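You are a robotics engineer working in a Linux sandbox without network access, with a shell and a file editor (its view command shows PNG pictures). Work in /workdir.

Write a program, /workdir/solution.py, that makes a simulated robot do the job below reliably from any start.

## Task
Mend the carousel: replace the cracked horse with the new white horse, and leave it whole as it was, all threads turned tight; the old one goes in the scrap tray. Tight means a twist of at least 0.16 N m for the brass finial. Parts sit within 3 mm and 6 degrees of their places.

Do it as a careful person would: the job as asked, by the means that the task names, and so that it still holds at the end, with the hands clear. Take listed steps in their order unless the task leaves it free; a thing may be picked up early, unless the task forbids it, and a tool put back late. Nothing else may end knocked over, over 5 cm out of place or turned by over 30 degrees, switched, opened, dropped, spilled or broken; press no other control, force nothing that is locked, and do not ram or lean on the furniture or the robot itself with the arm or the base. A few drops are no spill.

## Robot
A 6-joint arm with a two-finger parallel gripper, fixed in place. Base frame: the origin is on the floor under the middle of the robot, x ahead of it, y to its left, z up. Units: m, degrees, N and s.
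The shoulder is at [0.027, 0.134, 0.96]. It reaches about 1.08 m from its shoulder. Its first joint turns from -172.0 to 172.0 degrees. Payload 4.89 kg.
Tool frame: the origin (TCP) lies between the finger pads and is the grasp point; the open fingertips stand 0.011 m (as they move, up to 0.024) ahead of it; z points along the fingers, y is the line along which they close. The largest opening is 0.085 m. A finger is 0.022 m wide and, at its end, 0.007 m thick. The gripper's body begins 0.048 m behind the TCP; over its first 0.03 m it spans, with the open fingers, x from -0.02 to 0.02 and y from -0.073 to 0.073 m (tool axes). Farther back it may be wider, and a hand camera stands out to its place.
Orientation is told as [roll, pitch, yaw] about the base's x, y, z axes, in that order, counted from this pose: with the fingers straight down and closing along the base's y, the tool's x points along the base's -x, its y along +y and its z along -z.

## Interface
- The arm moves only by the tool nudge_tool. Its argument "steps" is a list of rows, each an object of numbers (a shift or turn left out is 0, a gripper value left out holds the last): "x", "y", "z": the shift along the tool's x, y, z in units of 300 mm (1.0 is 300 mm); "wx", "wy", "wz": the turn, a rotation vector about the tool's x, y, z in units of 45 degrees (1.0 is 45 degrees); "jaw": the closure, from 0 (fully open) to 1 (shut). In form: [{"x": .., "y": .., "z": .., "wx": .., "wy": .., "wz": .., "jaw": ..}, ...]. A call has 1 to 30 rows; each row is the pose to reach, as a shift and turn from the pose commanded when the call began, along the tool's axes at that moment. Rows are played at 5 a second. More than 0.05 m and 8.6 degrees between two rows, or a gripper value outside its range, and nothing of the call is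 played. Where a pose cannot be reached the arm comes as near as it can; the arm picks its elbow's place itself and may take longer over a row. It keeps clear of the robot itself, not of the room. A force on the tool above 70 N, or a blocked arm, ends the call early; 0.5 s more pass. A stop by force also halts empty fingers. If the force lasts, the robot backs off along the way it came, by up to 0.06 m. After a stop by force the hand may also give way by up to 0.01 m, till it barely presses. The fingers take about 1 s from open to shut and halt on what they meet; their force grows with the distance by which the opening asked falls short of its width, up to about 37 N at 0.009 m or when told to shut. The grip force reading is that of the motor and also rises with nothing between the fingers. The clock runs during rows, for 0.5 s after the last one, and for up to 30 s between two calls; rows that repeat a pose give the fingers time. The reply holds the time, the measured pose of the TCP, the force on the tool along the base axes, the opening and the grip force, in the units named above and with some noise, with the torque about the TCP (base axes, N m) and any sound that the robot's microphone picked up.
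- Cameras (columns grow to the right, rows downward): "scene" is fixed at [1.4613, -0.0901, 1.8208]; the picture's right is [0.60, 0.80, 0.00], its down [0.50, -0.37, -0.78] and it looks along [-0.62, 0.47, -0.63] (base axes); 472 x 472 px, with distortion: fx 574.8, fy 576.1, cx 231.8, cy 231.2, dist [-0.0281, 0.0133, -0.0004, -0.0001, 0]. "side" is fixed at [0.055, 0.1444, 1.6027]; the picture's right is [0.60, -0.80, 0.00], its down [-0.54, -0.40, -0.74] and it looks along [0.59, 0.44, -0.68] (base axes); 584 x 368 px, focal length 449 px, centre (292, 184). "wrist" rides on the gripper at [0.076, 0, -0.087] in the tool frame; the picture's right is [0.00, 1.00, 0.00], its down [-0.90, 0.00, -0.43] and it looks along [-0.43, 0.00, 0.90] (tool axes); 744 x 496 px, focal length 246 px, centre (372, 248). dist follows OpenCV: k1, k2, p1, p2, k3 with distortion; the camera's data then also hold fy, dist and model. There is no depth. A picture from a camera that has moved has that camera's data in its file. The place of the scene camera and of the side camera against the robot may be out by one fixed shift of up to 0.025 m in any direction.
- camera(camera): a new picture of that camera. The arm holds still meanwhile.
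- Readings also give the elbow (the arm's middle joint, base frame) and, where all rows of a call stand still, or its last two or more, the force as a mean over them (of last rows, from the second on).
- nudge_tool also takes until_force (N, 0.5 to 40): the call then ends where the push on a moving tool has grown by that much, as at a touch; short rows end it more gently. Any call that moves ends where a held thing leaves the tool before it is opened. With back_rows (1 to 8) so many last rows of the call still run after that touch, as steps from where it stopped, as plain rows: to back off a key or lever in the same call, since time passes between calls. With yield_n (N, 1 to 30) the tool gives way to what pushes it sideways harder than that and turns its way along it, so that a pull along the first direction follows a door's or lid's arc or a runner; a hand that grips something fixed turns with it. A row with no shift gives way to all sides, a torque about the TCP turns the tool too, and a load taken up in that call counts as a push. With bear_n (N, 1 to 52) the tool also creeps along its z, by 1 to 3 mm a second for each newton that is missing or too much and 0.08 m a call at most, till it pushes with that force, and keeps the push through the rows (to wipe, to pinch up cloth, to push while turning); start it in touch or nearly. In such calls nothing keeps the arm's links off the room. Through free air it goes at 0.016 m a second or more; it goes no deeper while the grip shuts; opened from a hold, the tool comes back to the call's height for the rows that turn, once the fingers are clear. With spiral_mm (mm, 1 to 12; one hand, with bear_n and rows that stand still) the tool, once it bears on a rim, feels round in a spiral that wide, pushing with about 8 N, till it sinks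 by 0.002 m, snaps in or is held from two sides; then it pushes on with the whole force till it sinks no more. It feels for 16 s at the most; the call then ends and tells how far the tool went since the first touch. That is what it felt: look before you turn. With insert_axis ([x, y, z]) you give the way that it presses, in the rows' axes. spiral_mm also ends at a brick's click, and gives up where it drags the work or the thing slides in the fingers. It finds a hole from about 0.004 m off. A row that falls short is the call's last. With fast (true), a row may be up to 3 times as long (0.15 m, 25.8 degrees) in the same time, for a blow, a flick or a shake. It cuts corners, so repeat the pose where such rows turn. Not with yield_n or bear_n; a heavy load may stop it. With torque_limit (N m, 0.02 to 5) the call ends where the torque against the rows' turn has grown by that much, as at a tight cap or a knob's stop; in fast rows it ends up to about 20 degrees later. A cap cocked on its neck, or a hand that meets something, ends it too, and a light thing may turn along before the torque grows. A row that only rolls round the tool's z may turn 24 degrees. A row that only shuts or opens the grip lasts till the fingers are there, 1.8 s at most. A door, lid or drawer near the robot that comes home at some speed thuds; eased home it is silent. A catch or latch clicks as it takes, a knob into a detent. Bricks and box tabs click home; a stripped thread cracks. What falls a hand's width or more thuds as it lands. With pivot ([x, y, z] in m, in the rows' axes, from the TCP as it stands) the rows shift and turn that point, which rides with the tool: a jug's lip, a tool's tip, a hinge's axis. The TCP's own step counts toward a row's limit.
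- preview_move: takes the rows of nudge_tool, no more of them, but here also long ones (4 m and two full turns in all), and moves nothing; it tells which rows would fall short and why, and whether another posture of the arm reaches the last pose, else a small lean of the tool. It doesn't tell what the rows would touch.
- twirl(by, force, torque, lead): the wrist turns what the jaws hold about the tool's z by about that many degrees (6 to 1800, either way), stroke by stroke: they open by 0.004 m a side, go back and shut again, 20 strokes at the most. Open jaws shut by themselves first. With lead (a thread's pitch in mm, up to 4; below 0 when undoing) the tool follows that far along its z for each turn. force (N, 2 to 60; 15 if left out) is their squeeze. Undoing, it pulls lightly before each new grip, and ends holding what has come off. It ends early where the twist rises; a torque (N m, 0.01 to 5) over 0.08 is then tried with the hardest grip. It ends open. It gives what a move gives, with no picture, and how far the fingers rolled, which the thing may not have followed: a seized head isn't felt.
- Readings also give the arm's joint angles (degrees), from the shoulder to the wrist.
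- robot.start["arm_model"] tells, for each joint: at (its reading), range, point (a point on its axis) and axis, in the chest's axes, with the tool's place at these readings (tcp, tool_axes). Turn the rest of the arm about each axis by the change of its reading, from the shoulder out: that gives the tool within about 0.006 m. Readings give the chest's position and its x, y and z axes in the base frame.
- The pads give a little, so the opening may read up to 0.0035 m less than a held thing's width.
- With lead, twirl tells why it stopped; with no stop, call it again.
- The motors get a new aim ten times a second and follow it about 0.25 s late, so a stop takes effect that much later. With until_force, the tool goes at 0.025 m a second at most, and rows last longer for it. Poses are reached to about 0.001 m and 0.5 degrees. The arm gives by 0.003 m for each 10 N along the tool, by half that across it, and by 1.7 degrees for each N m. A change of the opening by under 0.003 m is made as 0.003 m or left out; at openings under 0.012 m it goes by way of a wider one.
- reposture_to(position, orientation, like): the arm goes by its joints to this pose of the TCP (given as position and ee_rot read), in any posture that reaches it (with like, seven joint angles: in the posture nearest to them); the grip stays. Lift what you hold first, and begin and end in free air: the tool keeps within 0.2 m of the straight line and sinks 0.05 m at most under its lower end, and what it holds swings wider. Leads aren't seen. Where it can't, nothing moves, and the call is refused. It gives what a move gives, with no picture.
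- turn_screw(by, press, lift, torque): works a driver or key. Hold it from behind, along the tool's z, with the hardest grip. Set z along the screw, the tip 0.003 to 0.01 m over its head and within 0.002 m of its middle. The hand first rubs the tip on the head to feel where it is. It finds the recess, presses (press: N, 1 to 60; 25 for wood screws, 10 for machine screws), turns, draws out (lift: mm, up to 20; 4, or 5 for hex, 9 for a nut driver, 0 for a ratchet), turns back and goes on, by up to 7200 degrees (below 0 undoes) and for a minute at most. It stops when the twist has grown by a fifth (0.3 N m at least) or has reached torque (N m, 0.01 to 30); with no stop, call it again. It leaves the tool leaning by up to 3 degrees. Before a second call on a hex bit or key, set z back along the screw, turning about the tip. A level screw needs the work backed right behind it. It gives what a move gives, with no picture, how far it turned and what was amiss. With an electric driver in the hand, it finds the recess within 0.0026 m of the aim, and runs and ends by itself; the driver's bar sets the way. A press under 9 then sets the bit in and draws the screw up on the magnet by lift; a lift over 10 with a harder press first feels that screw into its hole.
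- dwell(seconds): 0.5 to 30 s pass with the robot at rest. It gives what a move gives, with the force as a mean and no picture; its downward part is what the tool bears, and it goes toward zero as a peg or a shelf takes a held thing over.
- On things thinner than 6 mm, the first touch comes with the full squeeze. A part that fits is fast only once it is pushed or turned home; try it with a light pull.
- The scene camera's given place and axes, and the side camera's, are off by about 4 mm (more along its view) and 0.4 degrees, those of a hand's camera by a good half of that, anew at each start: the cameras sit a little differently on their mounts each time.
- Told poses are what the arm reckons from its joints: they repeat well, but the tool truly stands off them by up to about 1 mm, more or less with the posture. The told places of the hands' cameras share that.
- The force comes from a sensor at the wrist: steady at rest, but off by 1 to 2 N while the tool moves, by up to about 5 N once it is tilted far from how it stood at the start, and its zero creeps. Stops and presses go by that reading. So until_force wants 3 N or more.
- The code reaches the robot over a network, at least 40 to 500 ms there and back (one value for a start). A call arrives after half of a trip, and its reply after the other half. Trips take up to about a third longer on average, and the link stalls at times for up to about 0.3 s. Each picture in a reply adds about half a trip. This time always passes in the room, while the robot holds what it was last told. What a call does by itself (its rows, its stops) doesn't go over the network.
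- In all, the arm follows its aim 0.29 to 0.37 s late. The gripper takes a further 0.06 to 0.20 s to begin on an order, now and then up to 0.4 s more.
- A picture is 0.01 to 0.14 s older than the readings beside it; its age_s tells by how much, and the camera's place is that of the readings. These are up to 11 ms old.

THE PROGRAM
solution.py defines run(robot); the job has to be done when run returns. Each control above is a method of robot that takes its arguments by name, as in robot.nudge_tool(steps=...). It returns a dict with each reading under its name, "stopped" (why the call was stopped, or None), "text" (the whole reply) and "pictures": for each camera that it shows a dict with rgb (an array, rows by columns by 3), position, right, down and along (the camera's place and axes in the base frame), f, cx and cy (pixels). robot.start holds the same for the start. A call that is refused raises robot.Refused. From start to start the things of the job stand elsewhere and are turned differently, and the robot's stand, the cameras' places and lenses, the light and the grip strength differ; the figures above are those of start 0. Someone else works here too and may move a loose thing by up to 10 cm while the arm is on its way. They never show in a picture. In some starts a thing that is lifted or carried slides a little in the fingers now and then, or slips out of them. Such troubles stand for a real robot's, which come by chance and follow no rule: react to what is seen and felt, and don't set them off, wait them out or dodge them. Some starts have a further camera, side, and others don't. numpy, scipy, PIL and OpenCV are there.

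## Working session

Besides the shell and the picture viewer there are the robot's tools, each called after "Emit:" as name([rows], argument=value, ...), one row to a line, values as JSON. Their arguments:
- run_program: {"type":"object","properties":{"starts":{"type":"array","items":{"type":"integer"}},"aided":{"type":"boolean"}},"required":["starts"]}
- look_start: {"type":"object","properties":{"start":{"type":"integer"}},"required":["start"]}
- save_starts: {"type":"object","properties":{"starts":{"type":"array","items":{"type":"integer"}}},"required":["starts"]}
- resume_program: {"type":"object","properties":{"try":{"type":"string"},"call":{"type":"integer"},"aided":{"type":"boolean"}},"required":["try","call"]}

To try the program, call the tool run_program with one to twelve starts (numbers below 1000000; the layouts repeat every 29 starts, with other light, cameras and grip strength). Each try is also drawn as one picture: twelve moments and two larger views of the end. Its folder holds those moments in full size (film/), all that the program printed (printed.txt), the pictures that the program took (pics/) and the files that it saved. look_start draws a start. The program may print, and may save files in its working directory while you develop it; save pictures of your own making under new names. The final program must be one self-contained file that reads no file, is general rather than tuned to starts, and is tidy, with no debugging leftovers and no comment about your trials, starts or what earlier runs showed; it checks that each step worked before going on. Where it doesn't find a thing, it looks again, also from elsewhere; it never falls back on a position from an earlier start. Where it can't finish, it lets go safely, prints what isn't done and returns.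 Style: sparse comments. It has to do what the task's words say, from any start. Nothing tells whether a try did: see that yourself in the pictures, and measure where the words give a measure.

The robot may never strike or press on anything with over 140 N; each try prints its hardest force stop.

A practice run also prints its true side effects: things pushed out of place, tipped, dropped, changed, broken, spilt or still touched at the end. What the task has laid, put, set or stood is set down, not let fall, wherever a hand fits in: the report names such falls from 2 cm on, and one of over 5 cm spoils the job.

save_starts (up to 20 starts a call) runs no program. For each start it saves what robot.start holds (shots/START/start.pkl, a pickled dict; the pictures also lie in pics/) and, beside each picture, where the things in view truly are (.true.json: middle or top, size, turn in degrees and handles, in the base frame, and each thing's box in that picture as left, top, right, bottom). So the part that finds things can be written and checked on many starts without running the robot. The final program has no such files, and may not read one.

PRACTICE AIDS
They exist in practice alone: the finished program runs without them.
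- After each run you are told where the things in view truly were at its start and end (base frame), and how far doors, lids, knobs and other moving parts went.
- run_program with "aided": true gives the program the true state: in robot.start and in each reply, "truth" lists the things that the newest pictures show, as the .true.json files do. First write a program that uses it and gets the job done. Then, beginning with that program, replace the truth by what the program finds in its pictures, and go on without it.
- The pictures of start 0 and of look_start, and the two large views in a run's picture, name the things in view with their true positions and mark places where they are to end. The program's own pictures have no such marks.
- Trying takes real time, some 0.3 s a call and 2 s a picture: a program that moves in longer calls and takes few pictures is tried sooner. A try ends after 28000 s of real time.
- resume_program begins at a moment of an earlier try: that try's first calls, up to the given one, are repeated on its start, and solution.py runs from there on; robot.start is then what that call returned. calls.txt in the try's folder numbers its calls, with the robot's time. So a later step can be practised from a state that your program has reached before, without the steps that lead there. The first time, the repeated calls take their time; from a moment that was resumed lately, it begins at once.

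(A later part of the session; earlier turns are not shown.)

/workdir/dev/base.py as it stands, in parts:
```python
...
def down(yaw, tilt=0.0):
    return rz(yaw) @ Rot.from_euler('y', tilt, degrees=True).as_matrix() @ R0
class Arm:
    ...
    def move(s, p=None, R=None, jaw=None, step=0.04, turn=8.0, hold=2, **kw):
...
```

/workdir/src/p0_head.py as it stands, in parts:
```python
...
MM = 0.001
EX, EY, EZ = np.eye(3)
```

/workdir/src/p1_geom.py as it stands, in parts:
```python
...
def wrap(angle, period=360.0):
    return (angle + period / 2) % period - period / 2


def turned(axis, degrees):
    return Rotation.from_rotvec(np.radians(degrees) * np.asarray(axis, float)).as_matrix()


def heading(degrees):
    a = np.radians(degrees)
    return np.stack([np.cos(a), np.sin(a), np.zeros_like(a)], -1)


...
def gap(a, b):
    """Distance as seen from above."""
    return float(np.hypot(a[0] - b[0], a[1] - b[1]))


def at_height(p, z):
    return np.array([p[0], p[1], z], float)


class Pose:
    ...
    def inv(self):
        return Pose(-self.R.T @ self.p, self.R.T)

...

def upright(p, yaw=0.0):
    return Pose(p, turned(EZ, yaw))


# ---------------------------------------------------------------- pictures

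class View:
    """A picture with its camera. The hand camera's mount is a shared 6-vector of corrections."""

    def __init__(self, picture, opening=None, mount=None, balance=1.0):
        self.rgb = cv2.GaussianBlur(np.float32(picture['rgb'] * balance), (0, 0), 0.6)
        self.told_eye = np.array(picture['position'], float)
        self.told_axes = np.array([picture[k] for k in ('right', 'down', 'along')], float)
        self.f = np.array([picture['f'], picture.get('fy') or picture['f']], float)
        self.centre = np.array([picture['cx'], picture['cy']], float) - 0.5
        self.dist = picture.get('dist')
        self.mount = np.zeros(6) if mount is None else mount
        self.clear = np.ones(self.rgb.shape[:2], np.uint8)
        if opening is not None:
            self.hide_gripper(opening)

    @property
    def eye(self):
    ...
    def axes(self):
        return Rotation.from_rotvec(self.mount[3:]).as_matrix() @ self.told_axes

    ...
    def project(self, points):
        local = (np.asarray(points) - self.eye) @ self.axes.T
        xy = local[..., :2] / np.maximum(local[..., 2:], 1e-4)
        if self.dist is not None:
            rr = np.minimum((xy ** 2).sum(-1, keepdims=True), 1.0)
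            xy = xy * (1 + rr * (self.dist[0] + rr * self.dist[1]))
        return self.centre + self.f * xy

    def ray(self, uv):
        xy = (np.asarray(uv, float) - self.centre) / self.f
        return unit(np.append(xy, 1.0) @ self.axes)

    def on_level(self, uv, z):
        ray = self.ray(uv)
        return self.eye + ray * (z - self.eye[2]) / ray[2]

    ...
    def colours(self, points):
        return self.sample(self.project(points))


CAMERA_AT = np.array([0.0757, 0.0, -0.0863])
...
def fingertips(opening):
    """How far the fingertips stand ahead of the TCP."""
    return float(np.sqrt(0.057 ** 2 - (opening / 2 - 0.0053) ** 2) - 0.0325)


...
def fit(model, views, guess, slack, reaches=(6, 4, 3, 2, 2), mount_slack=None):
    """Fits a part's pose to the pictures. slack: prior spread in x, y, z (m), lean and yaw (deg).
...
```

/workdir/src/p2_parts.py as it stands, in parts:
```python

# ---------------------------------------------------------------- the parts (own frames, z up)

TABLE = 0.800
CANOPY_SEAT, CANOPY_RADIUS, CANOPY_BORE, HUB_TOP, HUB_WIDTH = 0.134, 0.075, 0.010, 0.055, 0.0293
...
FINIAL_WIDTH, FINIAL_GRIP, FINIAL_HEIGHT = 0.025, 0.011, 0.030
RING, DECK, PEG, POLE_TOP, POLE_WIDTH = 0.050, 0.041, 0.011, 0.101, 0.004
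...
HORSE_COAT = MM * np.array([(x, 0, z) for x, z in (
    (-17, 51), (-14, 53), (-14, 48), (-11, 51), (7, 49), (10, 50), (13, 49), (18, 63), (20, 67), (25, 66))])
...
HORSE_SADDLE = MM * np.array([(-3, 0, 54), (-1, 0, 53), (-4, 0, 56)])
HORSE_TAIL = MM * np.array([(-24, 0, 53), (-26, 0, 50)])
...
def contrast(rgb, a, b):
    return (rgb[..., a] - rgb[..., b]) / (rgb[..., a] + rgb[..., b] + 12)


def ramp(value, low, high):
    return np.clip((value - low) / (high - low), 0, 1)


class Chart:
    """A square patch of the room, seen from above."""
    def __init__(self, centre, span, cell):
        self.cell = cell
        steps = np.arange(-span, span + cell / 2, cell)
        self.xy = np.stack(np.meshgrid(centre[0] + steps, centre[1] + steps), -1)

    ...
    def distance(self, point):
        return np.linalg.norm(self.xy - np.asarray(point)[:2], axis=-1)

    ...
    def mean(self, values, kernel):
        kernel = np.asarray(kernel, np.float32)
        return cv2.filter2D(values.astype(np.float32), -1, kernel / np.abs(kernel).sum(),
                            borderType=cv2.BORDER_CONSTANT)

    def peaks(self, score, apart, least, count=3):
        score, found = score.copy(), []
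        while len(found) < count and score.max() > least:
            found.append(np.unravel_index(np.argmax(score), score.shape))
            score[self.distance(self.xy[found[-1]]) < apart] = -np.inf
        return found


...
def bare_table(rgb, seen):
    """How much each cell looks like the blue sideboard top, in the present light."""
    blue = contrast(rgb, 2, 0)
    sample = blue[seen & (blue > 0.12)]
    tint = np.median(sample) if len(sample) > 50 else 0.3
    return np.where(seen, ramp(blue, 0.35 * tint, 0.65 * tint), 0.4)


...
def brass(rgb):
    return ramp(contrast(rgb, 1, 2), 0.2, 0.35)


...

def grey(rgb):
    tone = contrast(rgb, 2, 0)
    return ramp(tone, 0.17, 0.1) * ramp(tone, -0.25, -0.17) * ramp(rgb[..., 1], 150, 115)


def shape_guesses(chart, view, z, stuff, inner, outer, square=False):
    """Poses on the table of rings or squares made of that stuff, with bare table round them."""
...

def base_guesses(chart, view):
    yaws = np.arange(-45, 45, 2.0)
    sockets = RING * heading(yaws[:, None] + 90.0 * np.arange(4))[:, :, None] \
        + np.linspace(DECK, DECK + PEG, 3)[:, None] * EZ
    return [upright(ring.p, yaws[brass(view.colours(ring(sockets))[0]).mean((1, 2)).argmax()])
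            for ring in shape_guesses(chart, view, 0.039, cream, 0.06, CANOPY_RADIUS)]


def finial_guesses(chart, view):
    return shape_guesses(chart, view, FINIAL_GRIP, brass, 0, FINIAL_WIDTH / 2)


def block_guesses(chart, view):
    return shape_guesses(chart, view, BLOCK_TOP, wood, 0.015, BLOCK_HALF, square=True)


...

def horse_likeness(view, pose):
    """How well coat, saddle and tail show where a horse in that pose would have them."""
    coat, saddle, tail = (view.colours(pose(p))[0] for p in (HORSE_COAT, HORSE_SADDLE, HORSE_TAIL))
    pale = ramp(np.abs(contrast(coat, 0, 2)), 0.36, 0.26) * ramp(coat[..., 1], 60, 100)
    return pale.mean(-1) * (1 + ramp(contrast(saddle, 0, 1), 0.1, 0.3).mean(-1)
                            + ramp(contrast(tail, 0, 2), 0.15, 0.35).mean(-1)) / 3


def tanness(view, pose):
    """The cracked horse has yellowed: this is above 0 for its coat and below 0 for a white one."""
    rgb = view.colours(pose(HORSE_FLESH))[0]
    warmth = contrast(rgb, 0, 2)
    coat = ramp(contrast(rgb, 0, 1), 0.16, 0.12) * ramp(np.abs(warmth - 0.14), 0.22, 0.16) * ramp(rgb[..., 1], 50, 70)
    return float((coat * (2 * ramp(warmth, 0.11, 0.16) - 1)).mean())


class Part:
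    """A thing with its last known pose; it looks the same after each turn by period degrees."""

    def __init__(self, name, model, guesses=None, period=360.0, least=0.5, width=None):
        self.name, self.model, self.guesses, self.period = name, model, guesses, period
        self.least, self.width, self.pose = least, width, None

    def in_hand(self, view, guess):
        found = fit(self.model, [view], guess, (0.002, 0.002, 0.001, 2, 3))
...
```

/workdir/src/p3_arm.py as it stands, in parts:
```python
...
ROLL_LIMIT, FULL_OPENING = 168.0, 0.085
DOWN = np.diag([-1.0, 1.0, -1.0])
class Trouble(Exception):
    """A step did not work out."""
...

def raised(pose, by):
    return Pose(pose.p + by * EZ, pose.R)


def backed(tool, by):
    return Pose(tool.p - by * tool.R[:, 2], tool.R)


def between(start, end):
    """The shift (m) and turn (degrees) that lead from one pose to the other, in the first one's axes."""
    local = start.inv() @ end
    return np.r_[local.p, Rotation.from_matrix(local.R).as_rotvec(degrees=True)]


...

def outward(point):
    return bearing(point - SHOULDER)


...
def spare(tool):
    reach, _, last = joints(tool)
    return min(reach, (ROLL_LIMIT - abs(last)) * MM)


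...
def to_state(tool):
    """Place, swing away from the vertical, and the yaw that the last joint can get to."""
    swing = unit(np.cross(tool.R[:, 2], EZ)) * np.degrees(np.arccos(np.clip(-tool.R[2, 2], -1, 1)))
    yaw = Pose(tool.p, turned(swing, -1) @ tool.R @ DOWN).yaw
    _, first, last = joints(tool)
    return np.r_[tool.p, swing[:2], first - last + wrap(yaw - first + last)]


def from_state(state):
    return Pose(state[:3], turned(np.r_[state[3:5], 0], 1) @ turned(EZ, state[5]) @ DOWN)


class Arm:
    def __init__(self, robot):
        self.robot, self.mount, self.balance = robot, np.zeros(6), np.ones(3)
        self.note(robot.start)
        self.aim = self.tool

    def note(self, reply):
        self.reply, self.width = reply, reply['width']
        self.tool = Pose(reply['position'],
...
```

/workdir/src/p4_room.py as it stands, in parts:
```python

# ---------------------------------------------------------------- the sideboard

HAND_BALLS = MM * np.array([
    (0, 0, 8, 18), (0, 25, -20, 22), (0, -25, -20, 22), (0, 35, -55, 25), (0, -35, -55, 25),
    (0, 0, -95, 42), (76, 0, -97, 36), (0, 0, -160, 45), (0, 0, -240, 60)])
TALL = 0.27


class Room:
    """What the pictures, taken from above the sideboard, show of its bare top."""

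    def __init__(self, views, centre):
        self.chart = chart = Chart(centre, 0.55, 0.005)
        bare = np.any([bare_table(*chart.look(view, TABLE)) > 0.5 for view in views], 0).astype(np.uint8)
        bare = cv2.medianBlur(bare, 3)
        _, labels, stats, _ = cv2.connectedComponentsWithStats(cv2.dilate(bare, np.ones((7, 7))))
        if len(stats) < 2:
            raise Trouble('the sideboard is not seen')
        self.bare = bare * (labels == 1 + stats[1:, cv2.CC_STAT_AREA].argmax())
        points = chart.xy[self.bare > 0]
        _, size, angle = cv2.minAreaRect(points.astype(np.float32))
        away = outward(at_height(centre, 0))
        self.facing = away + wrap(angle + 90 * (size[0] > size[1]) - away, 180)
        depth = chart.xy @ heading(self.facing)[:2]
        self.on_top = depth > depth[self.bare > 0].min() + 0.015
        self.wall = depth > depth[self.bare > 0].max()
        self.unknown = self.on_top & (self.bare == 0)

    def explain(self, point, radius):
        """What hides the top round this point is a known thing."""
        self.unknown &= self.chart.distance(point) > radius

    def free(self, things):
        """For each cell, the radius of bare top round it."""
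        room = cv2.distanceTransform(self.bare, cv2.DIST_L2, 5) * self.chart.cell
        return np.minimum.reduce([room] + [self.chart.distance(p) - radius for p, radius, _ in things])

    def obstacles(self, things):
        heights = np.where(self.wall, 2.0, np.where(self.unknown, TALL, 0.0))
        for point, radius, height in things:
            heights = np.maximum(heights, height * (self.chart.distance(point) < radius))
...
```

View /workdir/dev/m1.png

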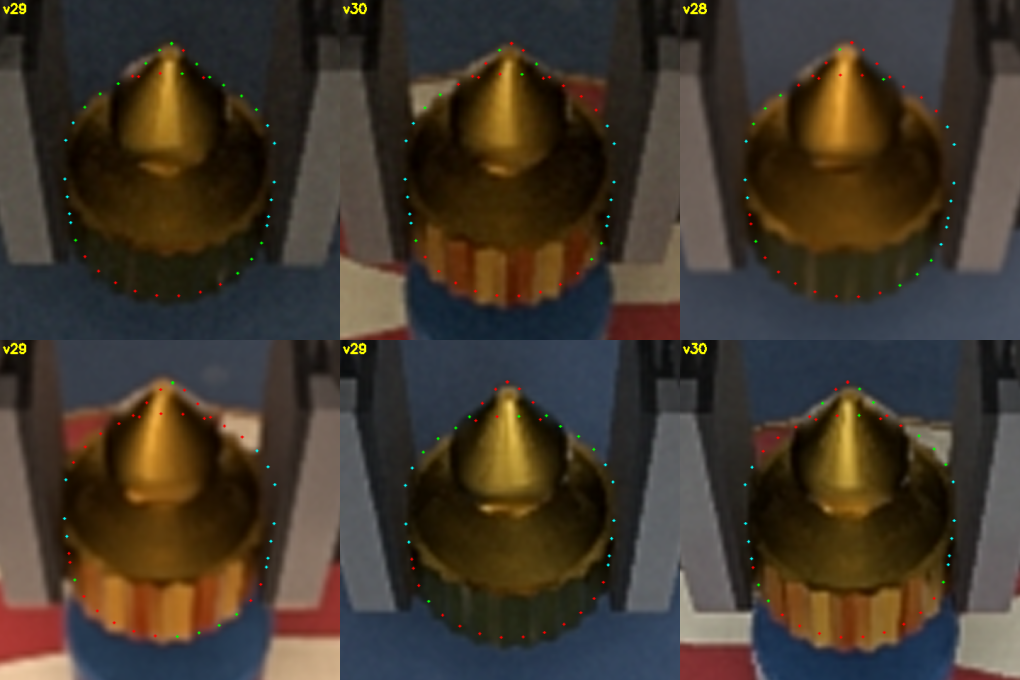

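```bash
cd /workdir; cp -r src dev/src_v1; python3 - <<'E'
def sub(f,a,b,n=1):
    s=open(f).read(); assert a in s,(f,a); open(f,'w').write(s.replace(a,b,n))
def cut(f,a,b,new):
    s=open(f).read(); i=s.index(a); j=s.index(b,i) if b else len(s); open(f,'w').write(s[:i]+new+s[j:])
f='src/p1_geom.py'
sub(f,"""def upright(p, yaw=0.0):
    return Pose(p, turned(EZ, yaw))
""","""def upright(p, yaw=0.0):
    return Pose(p, turned(EZ, yaw))


def raised(pose, by):
    return Pose(pose.p + by * EZ, pose.R)


def between(start, end):
    \"\"\"The shift (m) and turn (degrees) from one pose to the other, in the first one's axes.\"\"\"
    local = start.inv() @ end
    return np.r_[local.p, Rotation.from_matrix(local.R).as_rotvec(degrees=True)]


def moved(pose, move):
    return pose @ Pose(move[:3], turned(move[3:], 1))


def close(a, b, distance, angle):
    miss = between(a, b)
    return np.linalg.norm(miss[:3]) < distance and np.linalg.norm(miss[3:]) < angle
""")
f='src/p2_parts.py'
cut(f,"def base_guesses","def block_guesses",'''def base_guesses(chart, view):
    yaws = np.arange(-45, 45, 2.0)
    sockets = RING * heading(yaws[:, None] + 90.0 * np.arange(4))[:, :, None] \\
        + np.linspace(DECK, DECK + PEG, 3)[:, None] * EZ
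    rings = shape_guesses(chart, view, DECK / 2, cream, 0.06, CANOPY_RADIUS + 0.004)
    return [upright(p, yaws[brass(view.colours(p + sockets)[0]).mean((1, 2)).argmax()])
            for p in [at_height(chart.centre, TABLE)] + [ring.p for ring in rings]]


def finial_guesses(chart, view):
    return shape_guesses(chart, view, FINIAL_GRIP, brass, 0, FINIAL_WIDTH / 2)


''')
sub(f,"        self.cell = cell\n","        self.centre, self.cell = centre, cell\n")
cut(f,"class Part:",None,'''# ---------------------------------------------------------------- parts that have fallen

FINIAL_HULLS = [np.vstack([MM * (r * heading(np.arange(0, 360, 20)) + z * EZ) for r, z in rings])
                for rings in (((12.5, 0), (12.5, 11), (5, 14)), ((4, 14), (6.3, 19), (6, 22), (0.5, 30)))]
HORSE_POLE = MM * np.array([(0, 0, z) for z in (4, 10, 20, 28, 72, 80, 88, 96)])
HORSE_MIDDLE = 0.05 * EZ


def resting_finial(point, yaw, lean):
    """A finial with its tip towards yaw that rests with its knurled part over the point."""
    R = turned(EZ, yaw) @ turned(EY, lean)
    lowest = (np.vstack(FINIAL_HULLS) @ R[2]).min()
    return Pose(at_height(point - FINIAL_GRIP / 2 * R[:, 2], point[2] - lowest), R)


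def resting_horse(point, yaw, side, lean=90.0):
    """A horse on its side, with the top of its pole towards yaw and its middle over the point."""
    R = turned(EZ, yaw) @ turned(EY, lean) @ turned(EZ, 90 * side)
    return Pose(at_height(point - R @ HORSE_MIDDLE, point[2] + 0.007), R)


def fallen_finial(view, near, floor):
    """Matches the finial's silhouette, standing or lying, to each patch of brass."""
    green = ramp(contrast(view.rgb, 1, 0), 0.0, 0.04) * ramp(contrast(view.rgb, 1, 2), -0.04, 0.02)
    gold = np.uint8(np.maximum(brass(view.rgb), green) * view.clear > 0.4)
    found = []
    for contour in cv2.findContours(gold, cv2.RETR_EXTERNAL, cv2.CHAIN_APPROX_NONE)[0]:
        corner = contour.min(0)[0] - 20
        patch = cv2.fillPoly(np.zeros(np.ptp(contour, axis=0)[0, ::-1] + 41, np.uint8), [contour - corner], 1)
        middle = np.argwhere(patch).mean(0)[::-1]
        point = view.on_level(corner + middle, TABLE + 0.012)
        area = patch.sum() * ((point - view.eye) @ view.axes[2] / view.f[0] / MM) ** 2
        if view.ray(corner + middle)[2] > -0.4 or not 250 < area < 900 or floor(point) is None:
            continue

        def silhouette(pose):
            drawn = np.zeros_like(patch)
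            for hull in FINIAL_HULLS:
                pixels = np.int32(16 * (view.project(pose(hull)) - corner))
                cv2.fillConvexPoly(drawn, cv2.convexHull(pixels), 1, shift=4)
            return drawn

        point = at_height(view.on_level(corner + middle, floor(point) + 0.012), floor(point))
        for yaw, lean in [(0, 0)] + [(yaw, lean) for yaw in range(0, 360, 8) for lean in (90, 120)]:
            pose = resting_finial(point, yaw, lean)
            drawn = np.argwhere(silhouette(pose)).mean(0)[::-1]
            pose.p += view.on_level(corner + middle, point[2] + 0.012) - view.on_level(corner + drawn, point[2] + 0.012)
            drawn = silhouette(pose)
            pose.support = (drawn & patch).sum() / (drawn | patch).sum()
            found.append(pose)
    return max((pose for pose in found if pose.support > 0.6), default=None,
               key=lambda pose: pose.support - 0.05 * gap(pose.p, near))


def fallen_horse(view, near, floor):
    """Looks for a coat, a saddle and a pole that lie together as they do on a horse on its side."""
    chart = Chart(near, 0.2, 0.002)
    rgb, seen = chart.look(view, TABLE + 0.012)
    warmth = contrast(rgb, 0, 2)
    pole = np.maximum(brass(rgb), ramp(warmth - cv2.medianBlur(warmth[::3, ::3], 5).repeat(3, 0).repeat(3, 1), 0.1, 0.3))
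    marks = ((coat(rgb), HORSE_COAT), (ramp(contrast(rgb, 0, 1), 0.1, 0.3), HORSE_SADDLE), (pole, HORSE_POLE))
    offsets = np.dstack(chart.offsets(0.055))[:, :, None]
    attitudes = [(yaw, side) for yaw in range(0, 360, 10) for side in (1, -1)]
    scores = np.ones((len(attitudes), *seen.shape), np.float32)
    for score, attitude in zip(scores, attitudes):
        pose = resting_horse(np.zeros(3), *attitude)
        for values, points in marks:
            kernel = (np.linalg.norm(offsets - pose(points)[:, :2], axis=-1) < 0.002).any(-1)
            score *= 0.1 + chart.mean(values * seen, kernel)
    found = []
    for cell in chart.peaks(scores.max(0), 0.01, 0.05, 6):
        point = at_height(chart.xy[cell], TABLE + 0.012)
        if floor(point) is not None:
            point = at_height(view.on_level(view.project(point), floor(point) + 0.01), floor(point))
            guess = resting_horse(point, *attitudes[scores[:, cell[0], cell[1]].argmax()])
            found.append(fit(horse_model, [view], guess, (0.005, 0.005, 0.002, 6, 10), (6, 6, 4, 3, 2, 2)))
    return max((pose for pose in found if pose.support > 0.6), key=lambda pose: pose.support, default=None)


class Part:
    """A thing with its last known pose; it looks the same after each turn by period degrees."""

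    def __init__(self, name, model, guesses=None, period=360.0, least=0.5):
        self.name, self.model, self.guesses = name, model, guesses
        self.period, self.least, self.pose = period, least, None

    def match(self, view, guess, lean=0.0):
        found = fit(self.model, [view], guess, (0.005, 0.005, 0.0007, lean, 8))
        if gap(found.p, guess.p) > 0.003:
            found = fit(self.model, [view], upright(at_height(found.p, guess.p[2]), found.yaw),
                        (0.005, 0.005, 0.0007, lean, 8))
        return found if found.support >= self.least else None

    def spot(self, view, centre=None):
        """Looks for the upright part at its last place, then all round. Tells whether it was found."""
        found = None
        if self.pose:
            level = TABLE + CANOPY_SEAT * (self.pose.p[2] > TABLE + CANOPY_SEAT / 2)
            found = self.match(view, upright(at_height(self.pose.p, level), self.pose.yaw))
        if not found or found.support < 0.7:
            chart = Chart(self.pose.p, 0.24, 0.002) if centre is None else Chart(centre, 0.5, 0.003)
            matches = [found] + [self.match(view, guess) for guess in self.guesses(chart, view)]
            found = max(filter(None, matches), key=lambda pose: pose.support, default=None)
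        if found and self.pose:
            turn = found.yaw - self.pose.yaw
            found.R = found.R @ turned(EZ, wrap(turn, self.period) - turn)
        self.pose = found or self.pose
        return bool(found)


class Loose(Part):
    """A part that gets carried: width is its size between the fingers, balls (mm) enclose it."""

    def __init__(self, name, model, width, balls, fallen=None, pinch=None, doubt=0.0, **looks):
        super().__init__(name, model, **looks)
        self.width, self.balls, self.fallen, self.pinch = width, MM * np.array(balls), fallen, pinch
        self.doubt = doubt

    def in_hand(self, view, guess):
        """Where the part is in the fingers: it may have slid down. Shifts below doubt are not believed."""
        best = fit(self.model, [view], guess, (0.002, 0.002, 0.001, 2, 3))
        for drop in (0.003, 0.006, 0.01):
            lower = fit(self.model, [view], raised(guess, -drop), (0.001, 0.001, 0.003, 4, 3))
            if lower.support > best.support + 0.04:
                best = lower
        if best.support < self.least - 0.05 or close(best, guess, self.doubt, 6):
            return guess
        return best if close(best, guess, 0.002, 3) else fit(self.model, [view], best, (0.002, 0.002, 0.003, 4, 3))
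''')
cut(f,"def horse_likeness","def tanness",'''def horse_likeness(view, pose):
    """How well coat, saddle and tail show where a horse in that pose would have them."""
    body, saddle, tail = (view.colours(pose(p))[0] for p in (HORSE_COAT, HORSE_SADDLE, HORSE_TAIL))
    return coat(body).mean() * (1 + ramp(contrast(saddle, 0, 1), 0.1, 0.3).mean()
                                + ramp(contrast(tail, 0, 2), 0.15, 0.35).mean()) / 3


''')
cut(f,"    warmth = contrast(rgb, 0, 2)\n    coat = ","# -------",'''    return float((coat(rgb) * (2 * ramp(contrast(rgb, 0, 2), 0.11, 0.16) - 1)).mean())


''')
sub(f,"def grey(rgb):","""def coat(rgb):
    return ramp(contrast(rgb, 0, 1), 0.16, 0.12) * ramp(np.abs(contrast(rgb, 0, 2) - 0.13), 0.22, 0.16) \\
        * ramp(rgb[..., 1], 55, 85)


def grey(rgb):""")
f='src/p3_arm.py'
cut(f,"def raised(","def backed","")
cut(f,"def between(","def outward","")
cut(f,"class Arm:",None,'''def waypoints(poses, pace, swing):
    states, way = [to_state(pose) for pose in poses], []
    for a, b in zip(states, states[1:]):
        count = int(max(np.linalg.norm((b - a)[:3]) / pace, np.linalg.norm((b - a)[3:]) / swing)) + 1
        way += list(np.linspace(a, b, count + 1)[1:])
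    return way


class Arm:
    """Rows count from the commanded pose, which is not told: aim estimates it from the readings."""

    def __init__(self, robot):
        self.robot, self.mount, self.balance = robot, np.zeros(6), np.ones(3)
        self.aim, self.doubt = None, 0.0
        self.note(robot.start)

    def note(self, reply, aim=None):
        self.reply, self.width = reply, reply['width']
        self.tool = Pose(reply['position'],
                         Rotation.from_euler('xyz', reply['ee_rot'], degrees=True).as_matrix() @ DOWN)
        if aim is None or reply['stopped'] or not close(aim, self.tool, 0.004, 3):
            self.aim, self.doubt = self.tool, 4.0
        else:
            gain = self.doubt / (1 + self.doubt)
            self.aim, self.doubt = moved(aim, gain * between(aim, self.tool)), gain + 0.1

    def play(self, moves, opening=None, **options):
        """Plays rows of shift (m) and turn (degrees) in the tool's axes. Tells if it was stopped."""
        jaw = {} if opening is None else {'jaw': 1 - opening / FULL_OPENING}
        scale = np.repeat([0.3, 45.0], 3)
        rows = [dict(zip(('x', 'y', 'z', 'wx', 'wy', 'wz'), (move / scale).tolist()), **jaw) for move in moves]
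        aim = None if 'bear_n' in options else moved(self.aim, moves[-1])
        self.note(self.robot.nudge_tool(steps=rows, **options), aim)
        return bool(self.reply['stopped'])

    def follow(self, poses, pace, opening=None, **options):
        start, way = to_state(self.aim), waypoints([self.aim, *poses], pace, 7.5)
        while way:
            part = list(takewhile(lambda state: np.linalg.norm((state - start)[3:]) < 160, way[:29]))
            way, start = way[len(part):], part[-1]
            if self.play([between(self.aim, from_state(state)) for state in part + [start]], opening, **options):
                return True
        return False

    def go(self, *poses, pace=0.04, opening=None):
        if min(map(spare, poses)) < -0.004:
            raise Trouble('a pose is out of reach')
        if self.follow(poses, pace, opening):
            raise Trouble(self.reply['stopped'])
        if not close(self.tool, poses[-1], 0.008, 6):
            raise Trouble('the arm fell short')

    def settle(self, pose):
        for _ in range(3):
            if not close(self.tool, pose, 0.0006, 0.7):
                self.go(pose, pace=0.015)

    def touch(self, pose, force=3.0, pace=0.002):
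        """Moves slowly towards the pose. Tells whether something was met on the way."""
        return self.follow([pose], pace, until_force=force)

    def roll(self, degrees, advance=0.0, step=24.0, **options):
        """Turns about the tool's z; clockwise from above is positive. Tells if it was stopped."""
        count = int(abs(degrees) / step) + 1
        shares = np.minimum(np.arange(1, count + 2) / count, 1)
        return self.play(shares[:, None] * (0, 0, advance, 0, 0, degrees), **options)

    def twirl(self, **options):
        self.note(self.robot.twirl(**options))
        return self.reply['stopped'] or ''

    def jaws(self, opening):
        self.play([np.zeros(6)], opening)

    def feel(self, seconds=0.5):
        """The mean force, with the arm at rest."""
        self.note(self.robot.dwell(seconds=seconds), self.aim)
        return np.array(self.reply.get('mean force', self.reply['force']))

    def look(self):
        for _ in range(3):
            self.picture = self.robot.camera(camera='wrist')['pictures']['wrist']
            if np.linalg.norm(self.tool(CAMERA_AT) - self.picture['position']) < 0.001:
                break
            self.feel()
        return View(self.picture, self.width, self.mount, self.balance)
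''')
sub(f,"        self.aim, self.doubt = None, 0.0\n","")
open('src/p4_room.py','w').write('''

# ---------------------------------------------------------------- the sideboard
# Obstacles are clouds of points, each the top of something that stands on the sideboard.

TALL = 0.27


def disc(point, radius, height):
    r, angle = np.meshgrid(np.linspace(0, radius, int(radius / 0.015) + 2), np.arange(0, 360, 10))
    return at_height(point, TABLE + height) + (r[..., None] * heading(angle)).reshape(-1, 3)


def slab(pose, half, rim, middle):
    steps = np.linspace(-half, half, int(half / 0.005))
    return pose([(x, y, rim if max(abs(x), abs(y)) == half else middle) for x in steps for y in steps])


def hand_balls(opening):
    """Balls (x, y, z, radius) that enclose the hand; the first four are the fingertips."""
    half = opening / 2 / MM
    return MM * np.array([(x, side * (half + 3), 18, 6) for x in (-6, 6) for side in (-1, 1)] + [
        (0, side * y, z, r) for y, z, r in ((half + 4, 0, 11), (half + 12, -20, 20), (35, -55, 25)) for side in (-1, 1)
    ] + [(0, 0, -95, 42), (76, 0, -97, 36), (0, 0, -160, 45), (0, 0, -240, 60)])


def clearance(tool, obstacles, balls):
    near = obstacles[np.linalg.norm(obstacles[:, :2] - tool.p[:2], axis=1) < 0.3]
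    apart = tool(balls[:, :3])[:, None] - near
    apart[..., 2] = np.maximum(apart[..., 2], 0)
    return (np.linalg.norm(apart, axis=2) - balls[:, 3:]).min(initial=1.0)


def ease(tool, obstacles, opening):
    """The smallest margin that the hand has in this pose: to its reach, the top and the obstacles."""
    balls = hand_balls(opening)
    margin = min(spare(tool), spare(raised(tool, 0.04)), -0.33 - tool.R[2, 2],
                 (tool(balls[4:, :3])[:, 2] - balls[4:, 3]).min() - TABLE)
    return min(margin, clearance(tool, obstacles, balls)) if margin > 0 else -1.0


class Room:
    """What the pictures, taken from above the sideboard, show of its bare top."""

    def __init__(self, views, centre):
        self.chart = Chart(centre, 0.65, 0.005)
        self.blue = np.zeros(self.chart.xy.shape[:2], np.uint8)
        self.known = np.zeros_like(self.blue, bool)
        self.see(*views)
        points = self.chart.xy[self.bare > 0]
        _, size, angle = cv2.minAreaRect(points.astype(np.float32))
        away = outward(at_height(centre, 0))
        self.facing = away + wrap(angle + 90 * (size[0] > size[1]) - away, 180)
        self.depth = self.chart.xy @ heading(self.facing)[:2]
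        self.front, self.back = self.depth[self.bare > 0].min(), self.depth[self.bare > 0].max()

    def see(self, *views):
        for view in views:
            self.blue |= bare_table(*self.chart.look(view, TABLE)) > 0.5
        bare = cv2.medianBlur(self.blue, 3)
        _, labels, stats, _ = cv2.connectedComponentsWithStats(cv2.dilate(bare, np.ones((7, 7))))
        if len(stats) < 2:
            raise Trouble('the sideboard is not seen')
        self.bare = bare * (labels == 1 + stats[1:, cv2.CC_STAT_AREA].argmax())

    def explain(self, point, radius):
        """What hides the top round this point is a known thing."""
        self.known |= self.chart.distance(point) < radius

    def holds(self, point):
        return self.front - 0.005 < point @ heading(self.facing) < self.back + 0.005

    def free(self, obstacles):
        """For each cell, the radius of bare top round it."""
        bare = self.bare * (self.depth > self.front)
        cells = np.round((obstacles[:, :2] - self.chart.xy[0, 0]) / self.chart.cell).astype(int)
        bare[tuple(np.clip(cells, 0, len(bare) - 1).T[::-1])] = 0
        return cv2.distanceTransform(bare, cv2.DIST_L2, 5) * self.chart.cell

    def obstacles(self):
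        """The wall, and whatever else hides the top; that is taken to be tall."""
        wall = (self.depth > self.back) & (self.depth < self.back + 0.06)
        unknown = (self.depth > self.front + 0.015) & (self.bare == 0) & ~self.known & (self.depth <= self.back)
        unknown = cv2.morphologyEx(np.uint8(unknown), cv2.MORPH_OPEN, np.ones((3, 3)))
        tops = np.dstack([self.chart.xy, TABLE + np.where(wall, 2.0, TALL * unknown)])[::2, ::2]
        return tops[tops[..., 2] > TABLE]
''')
E
```

```text
(no output)
```

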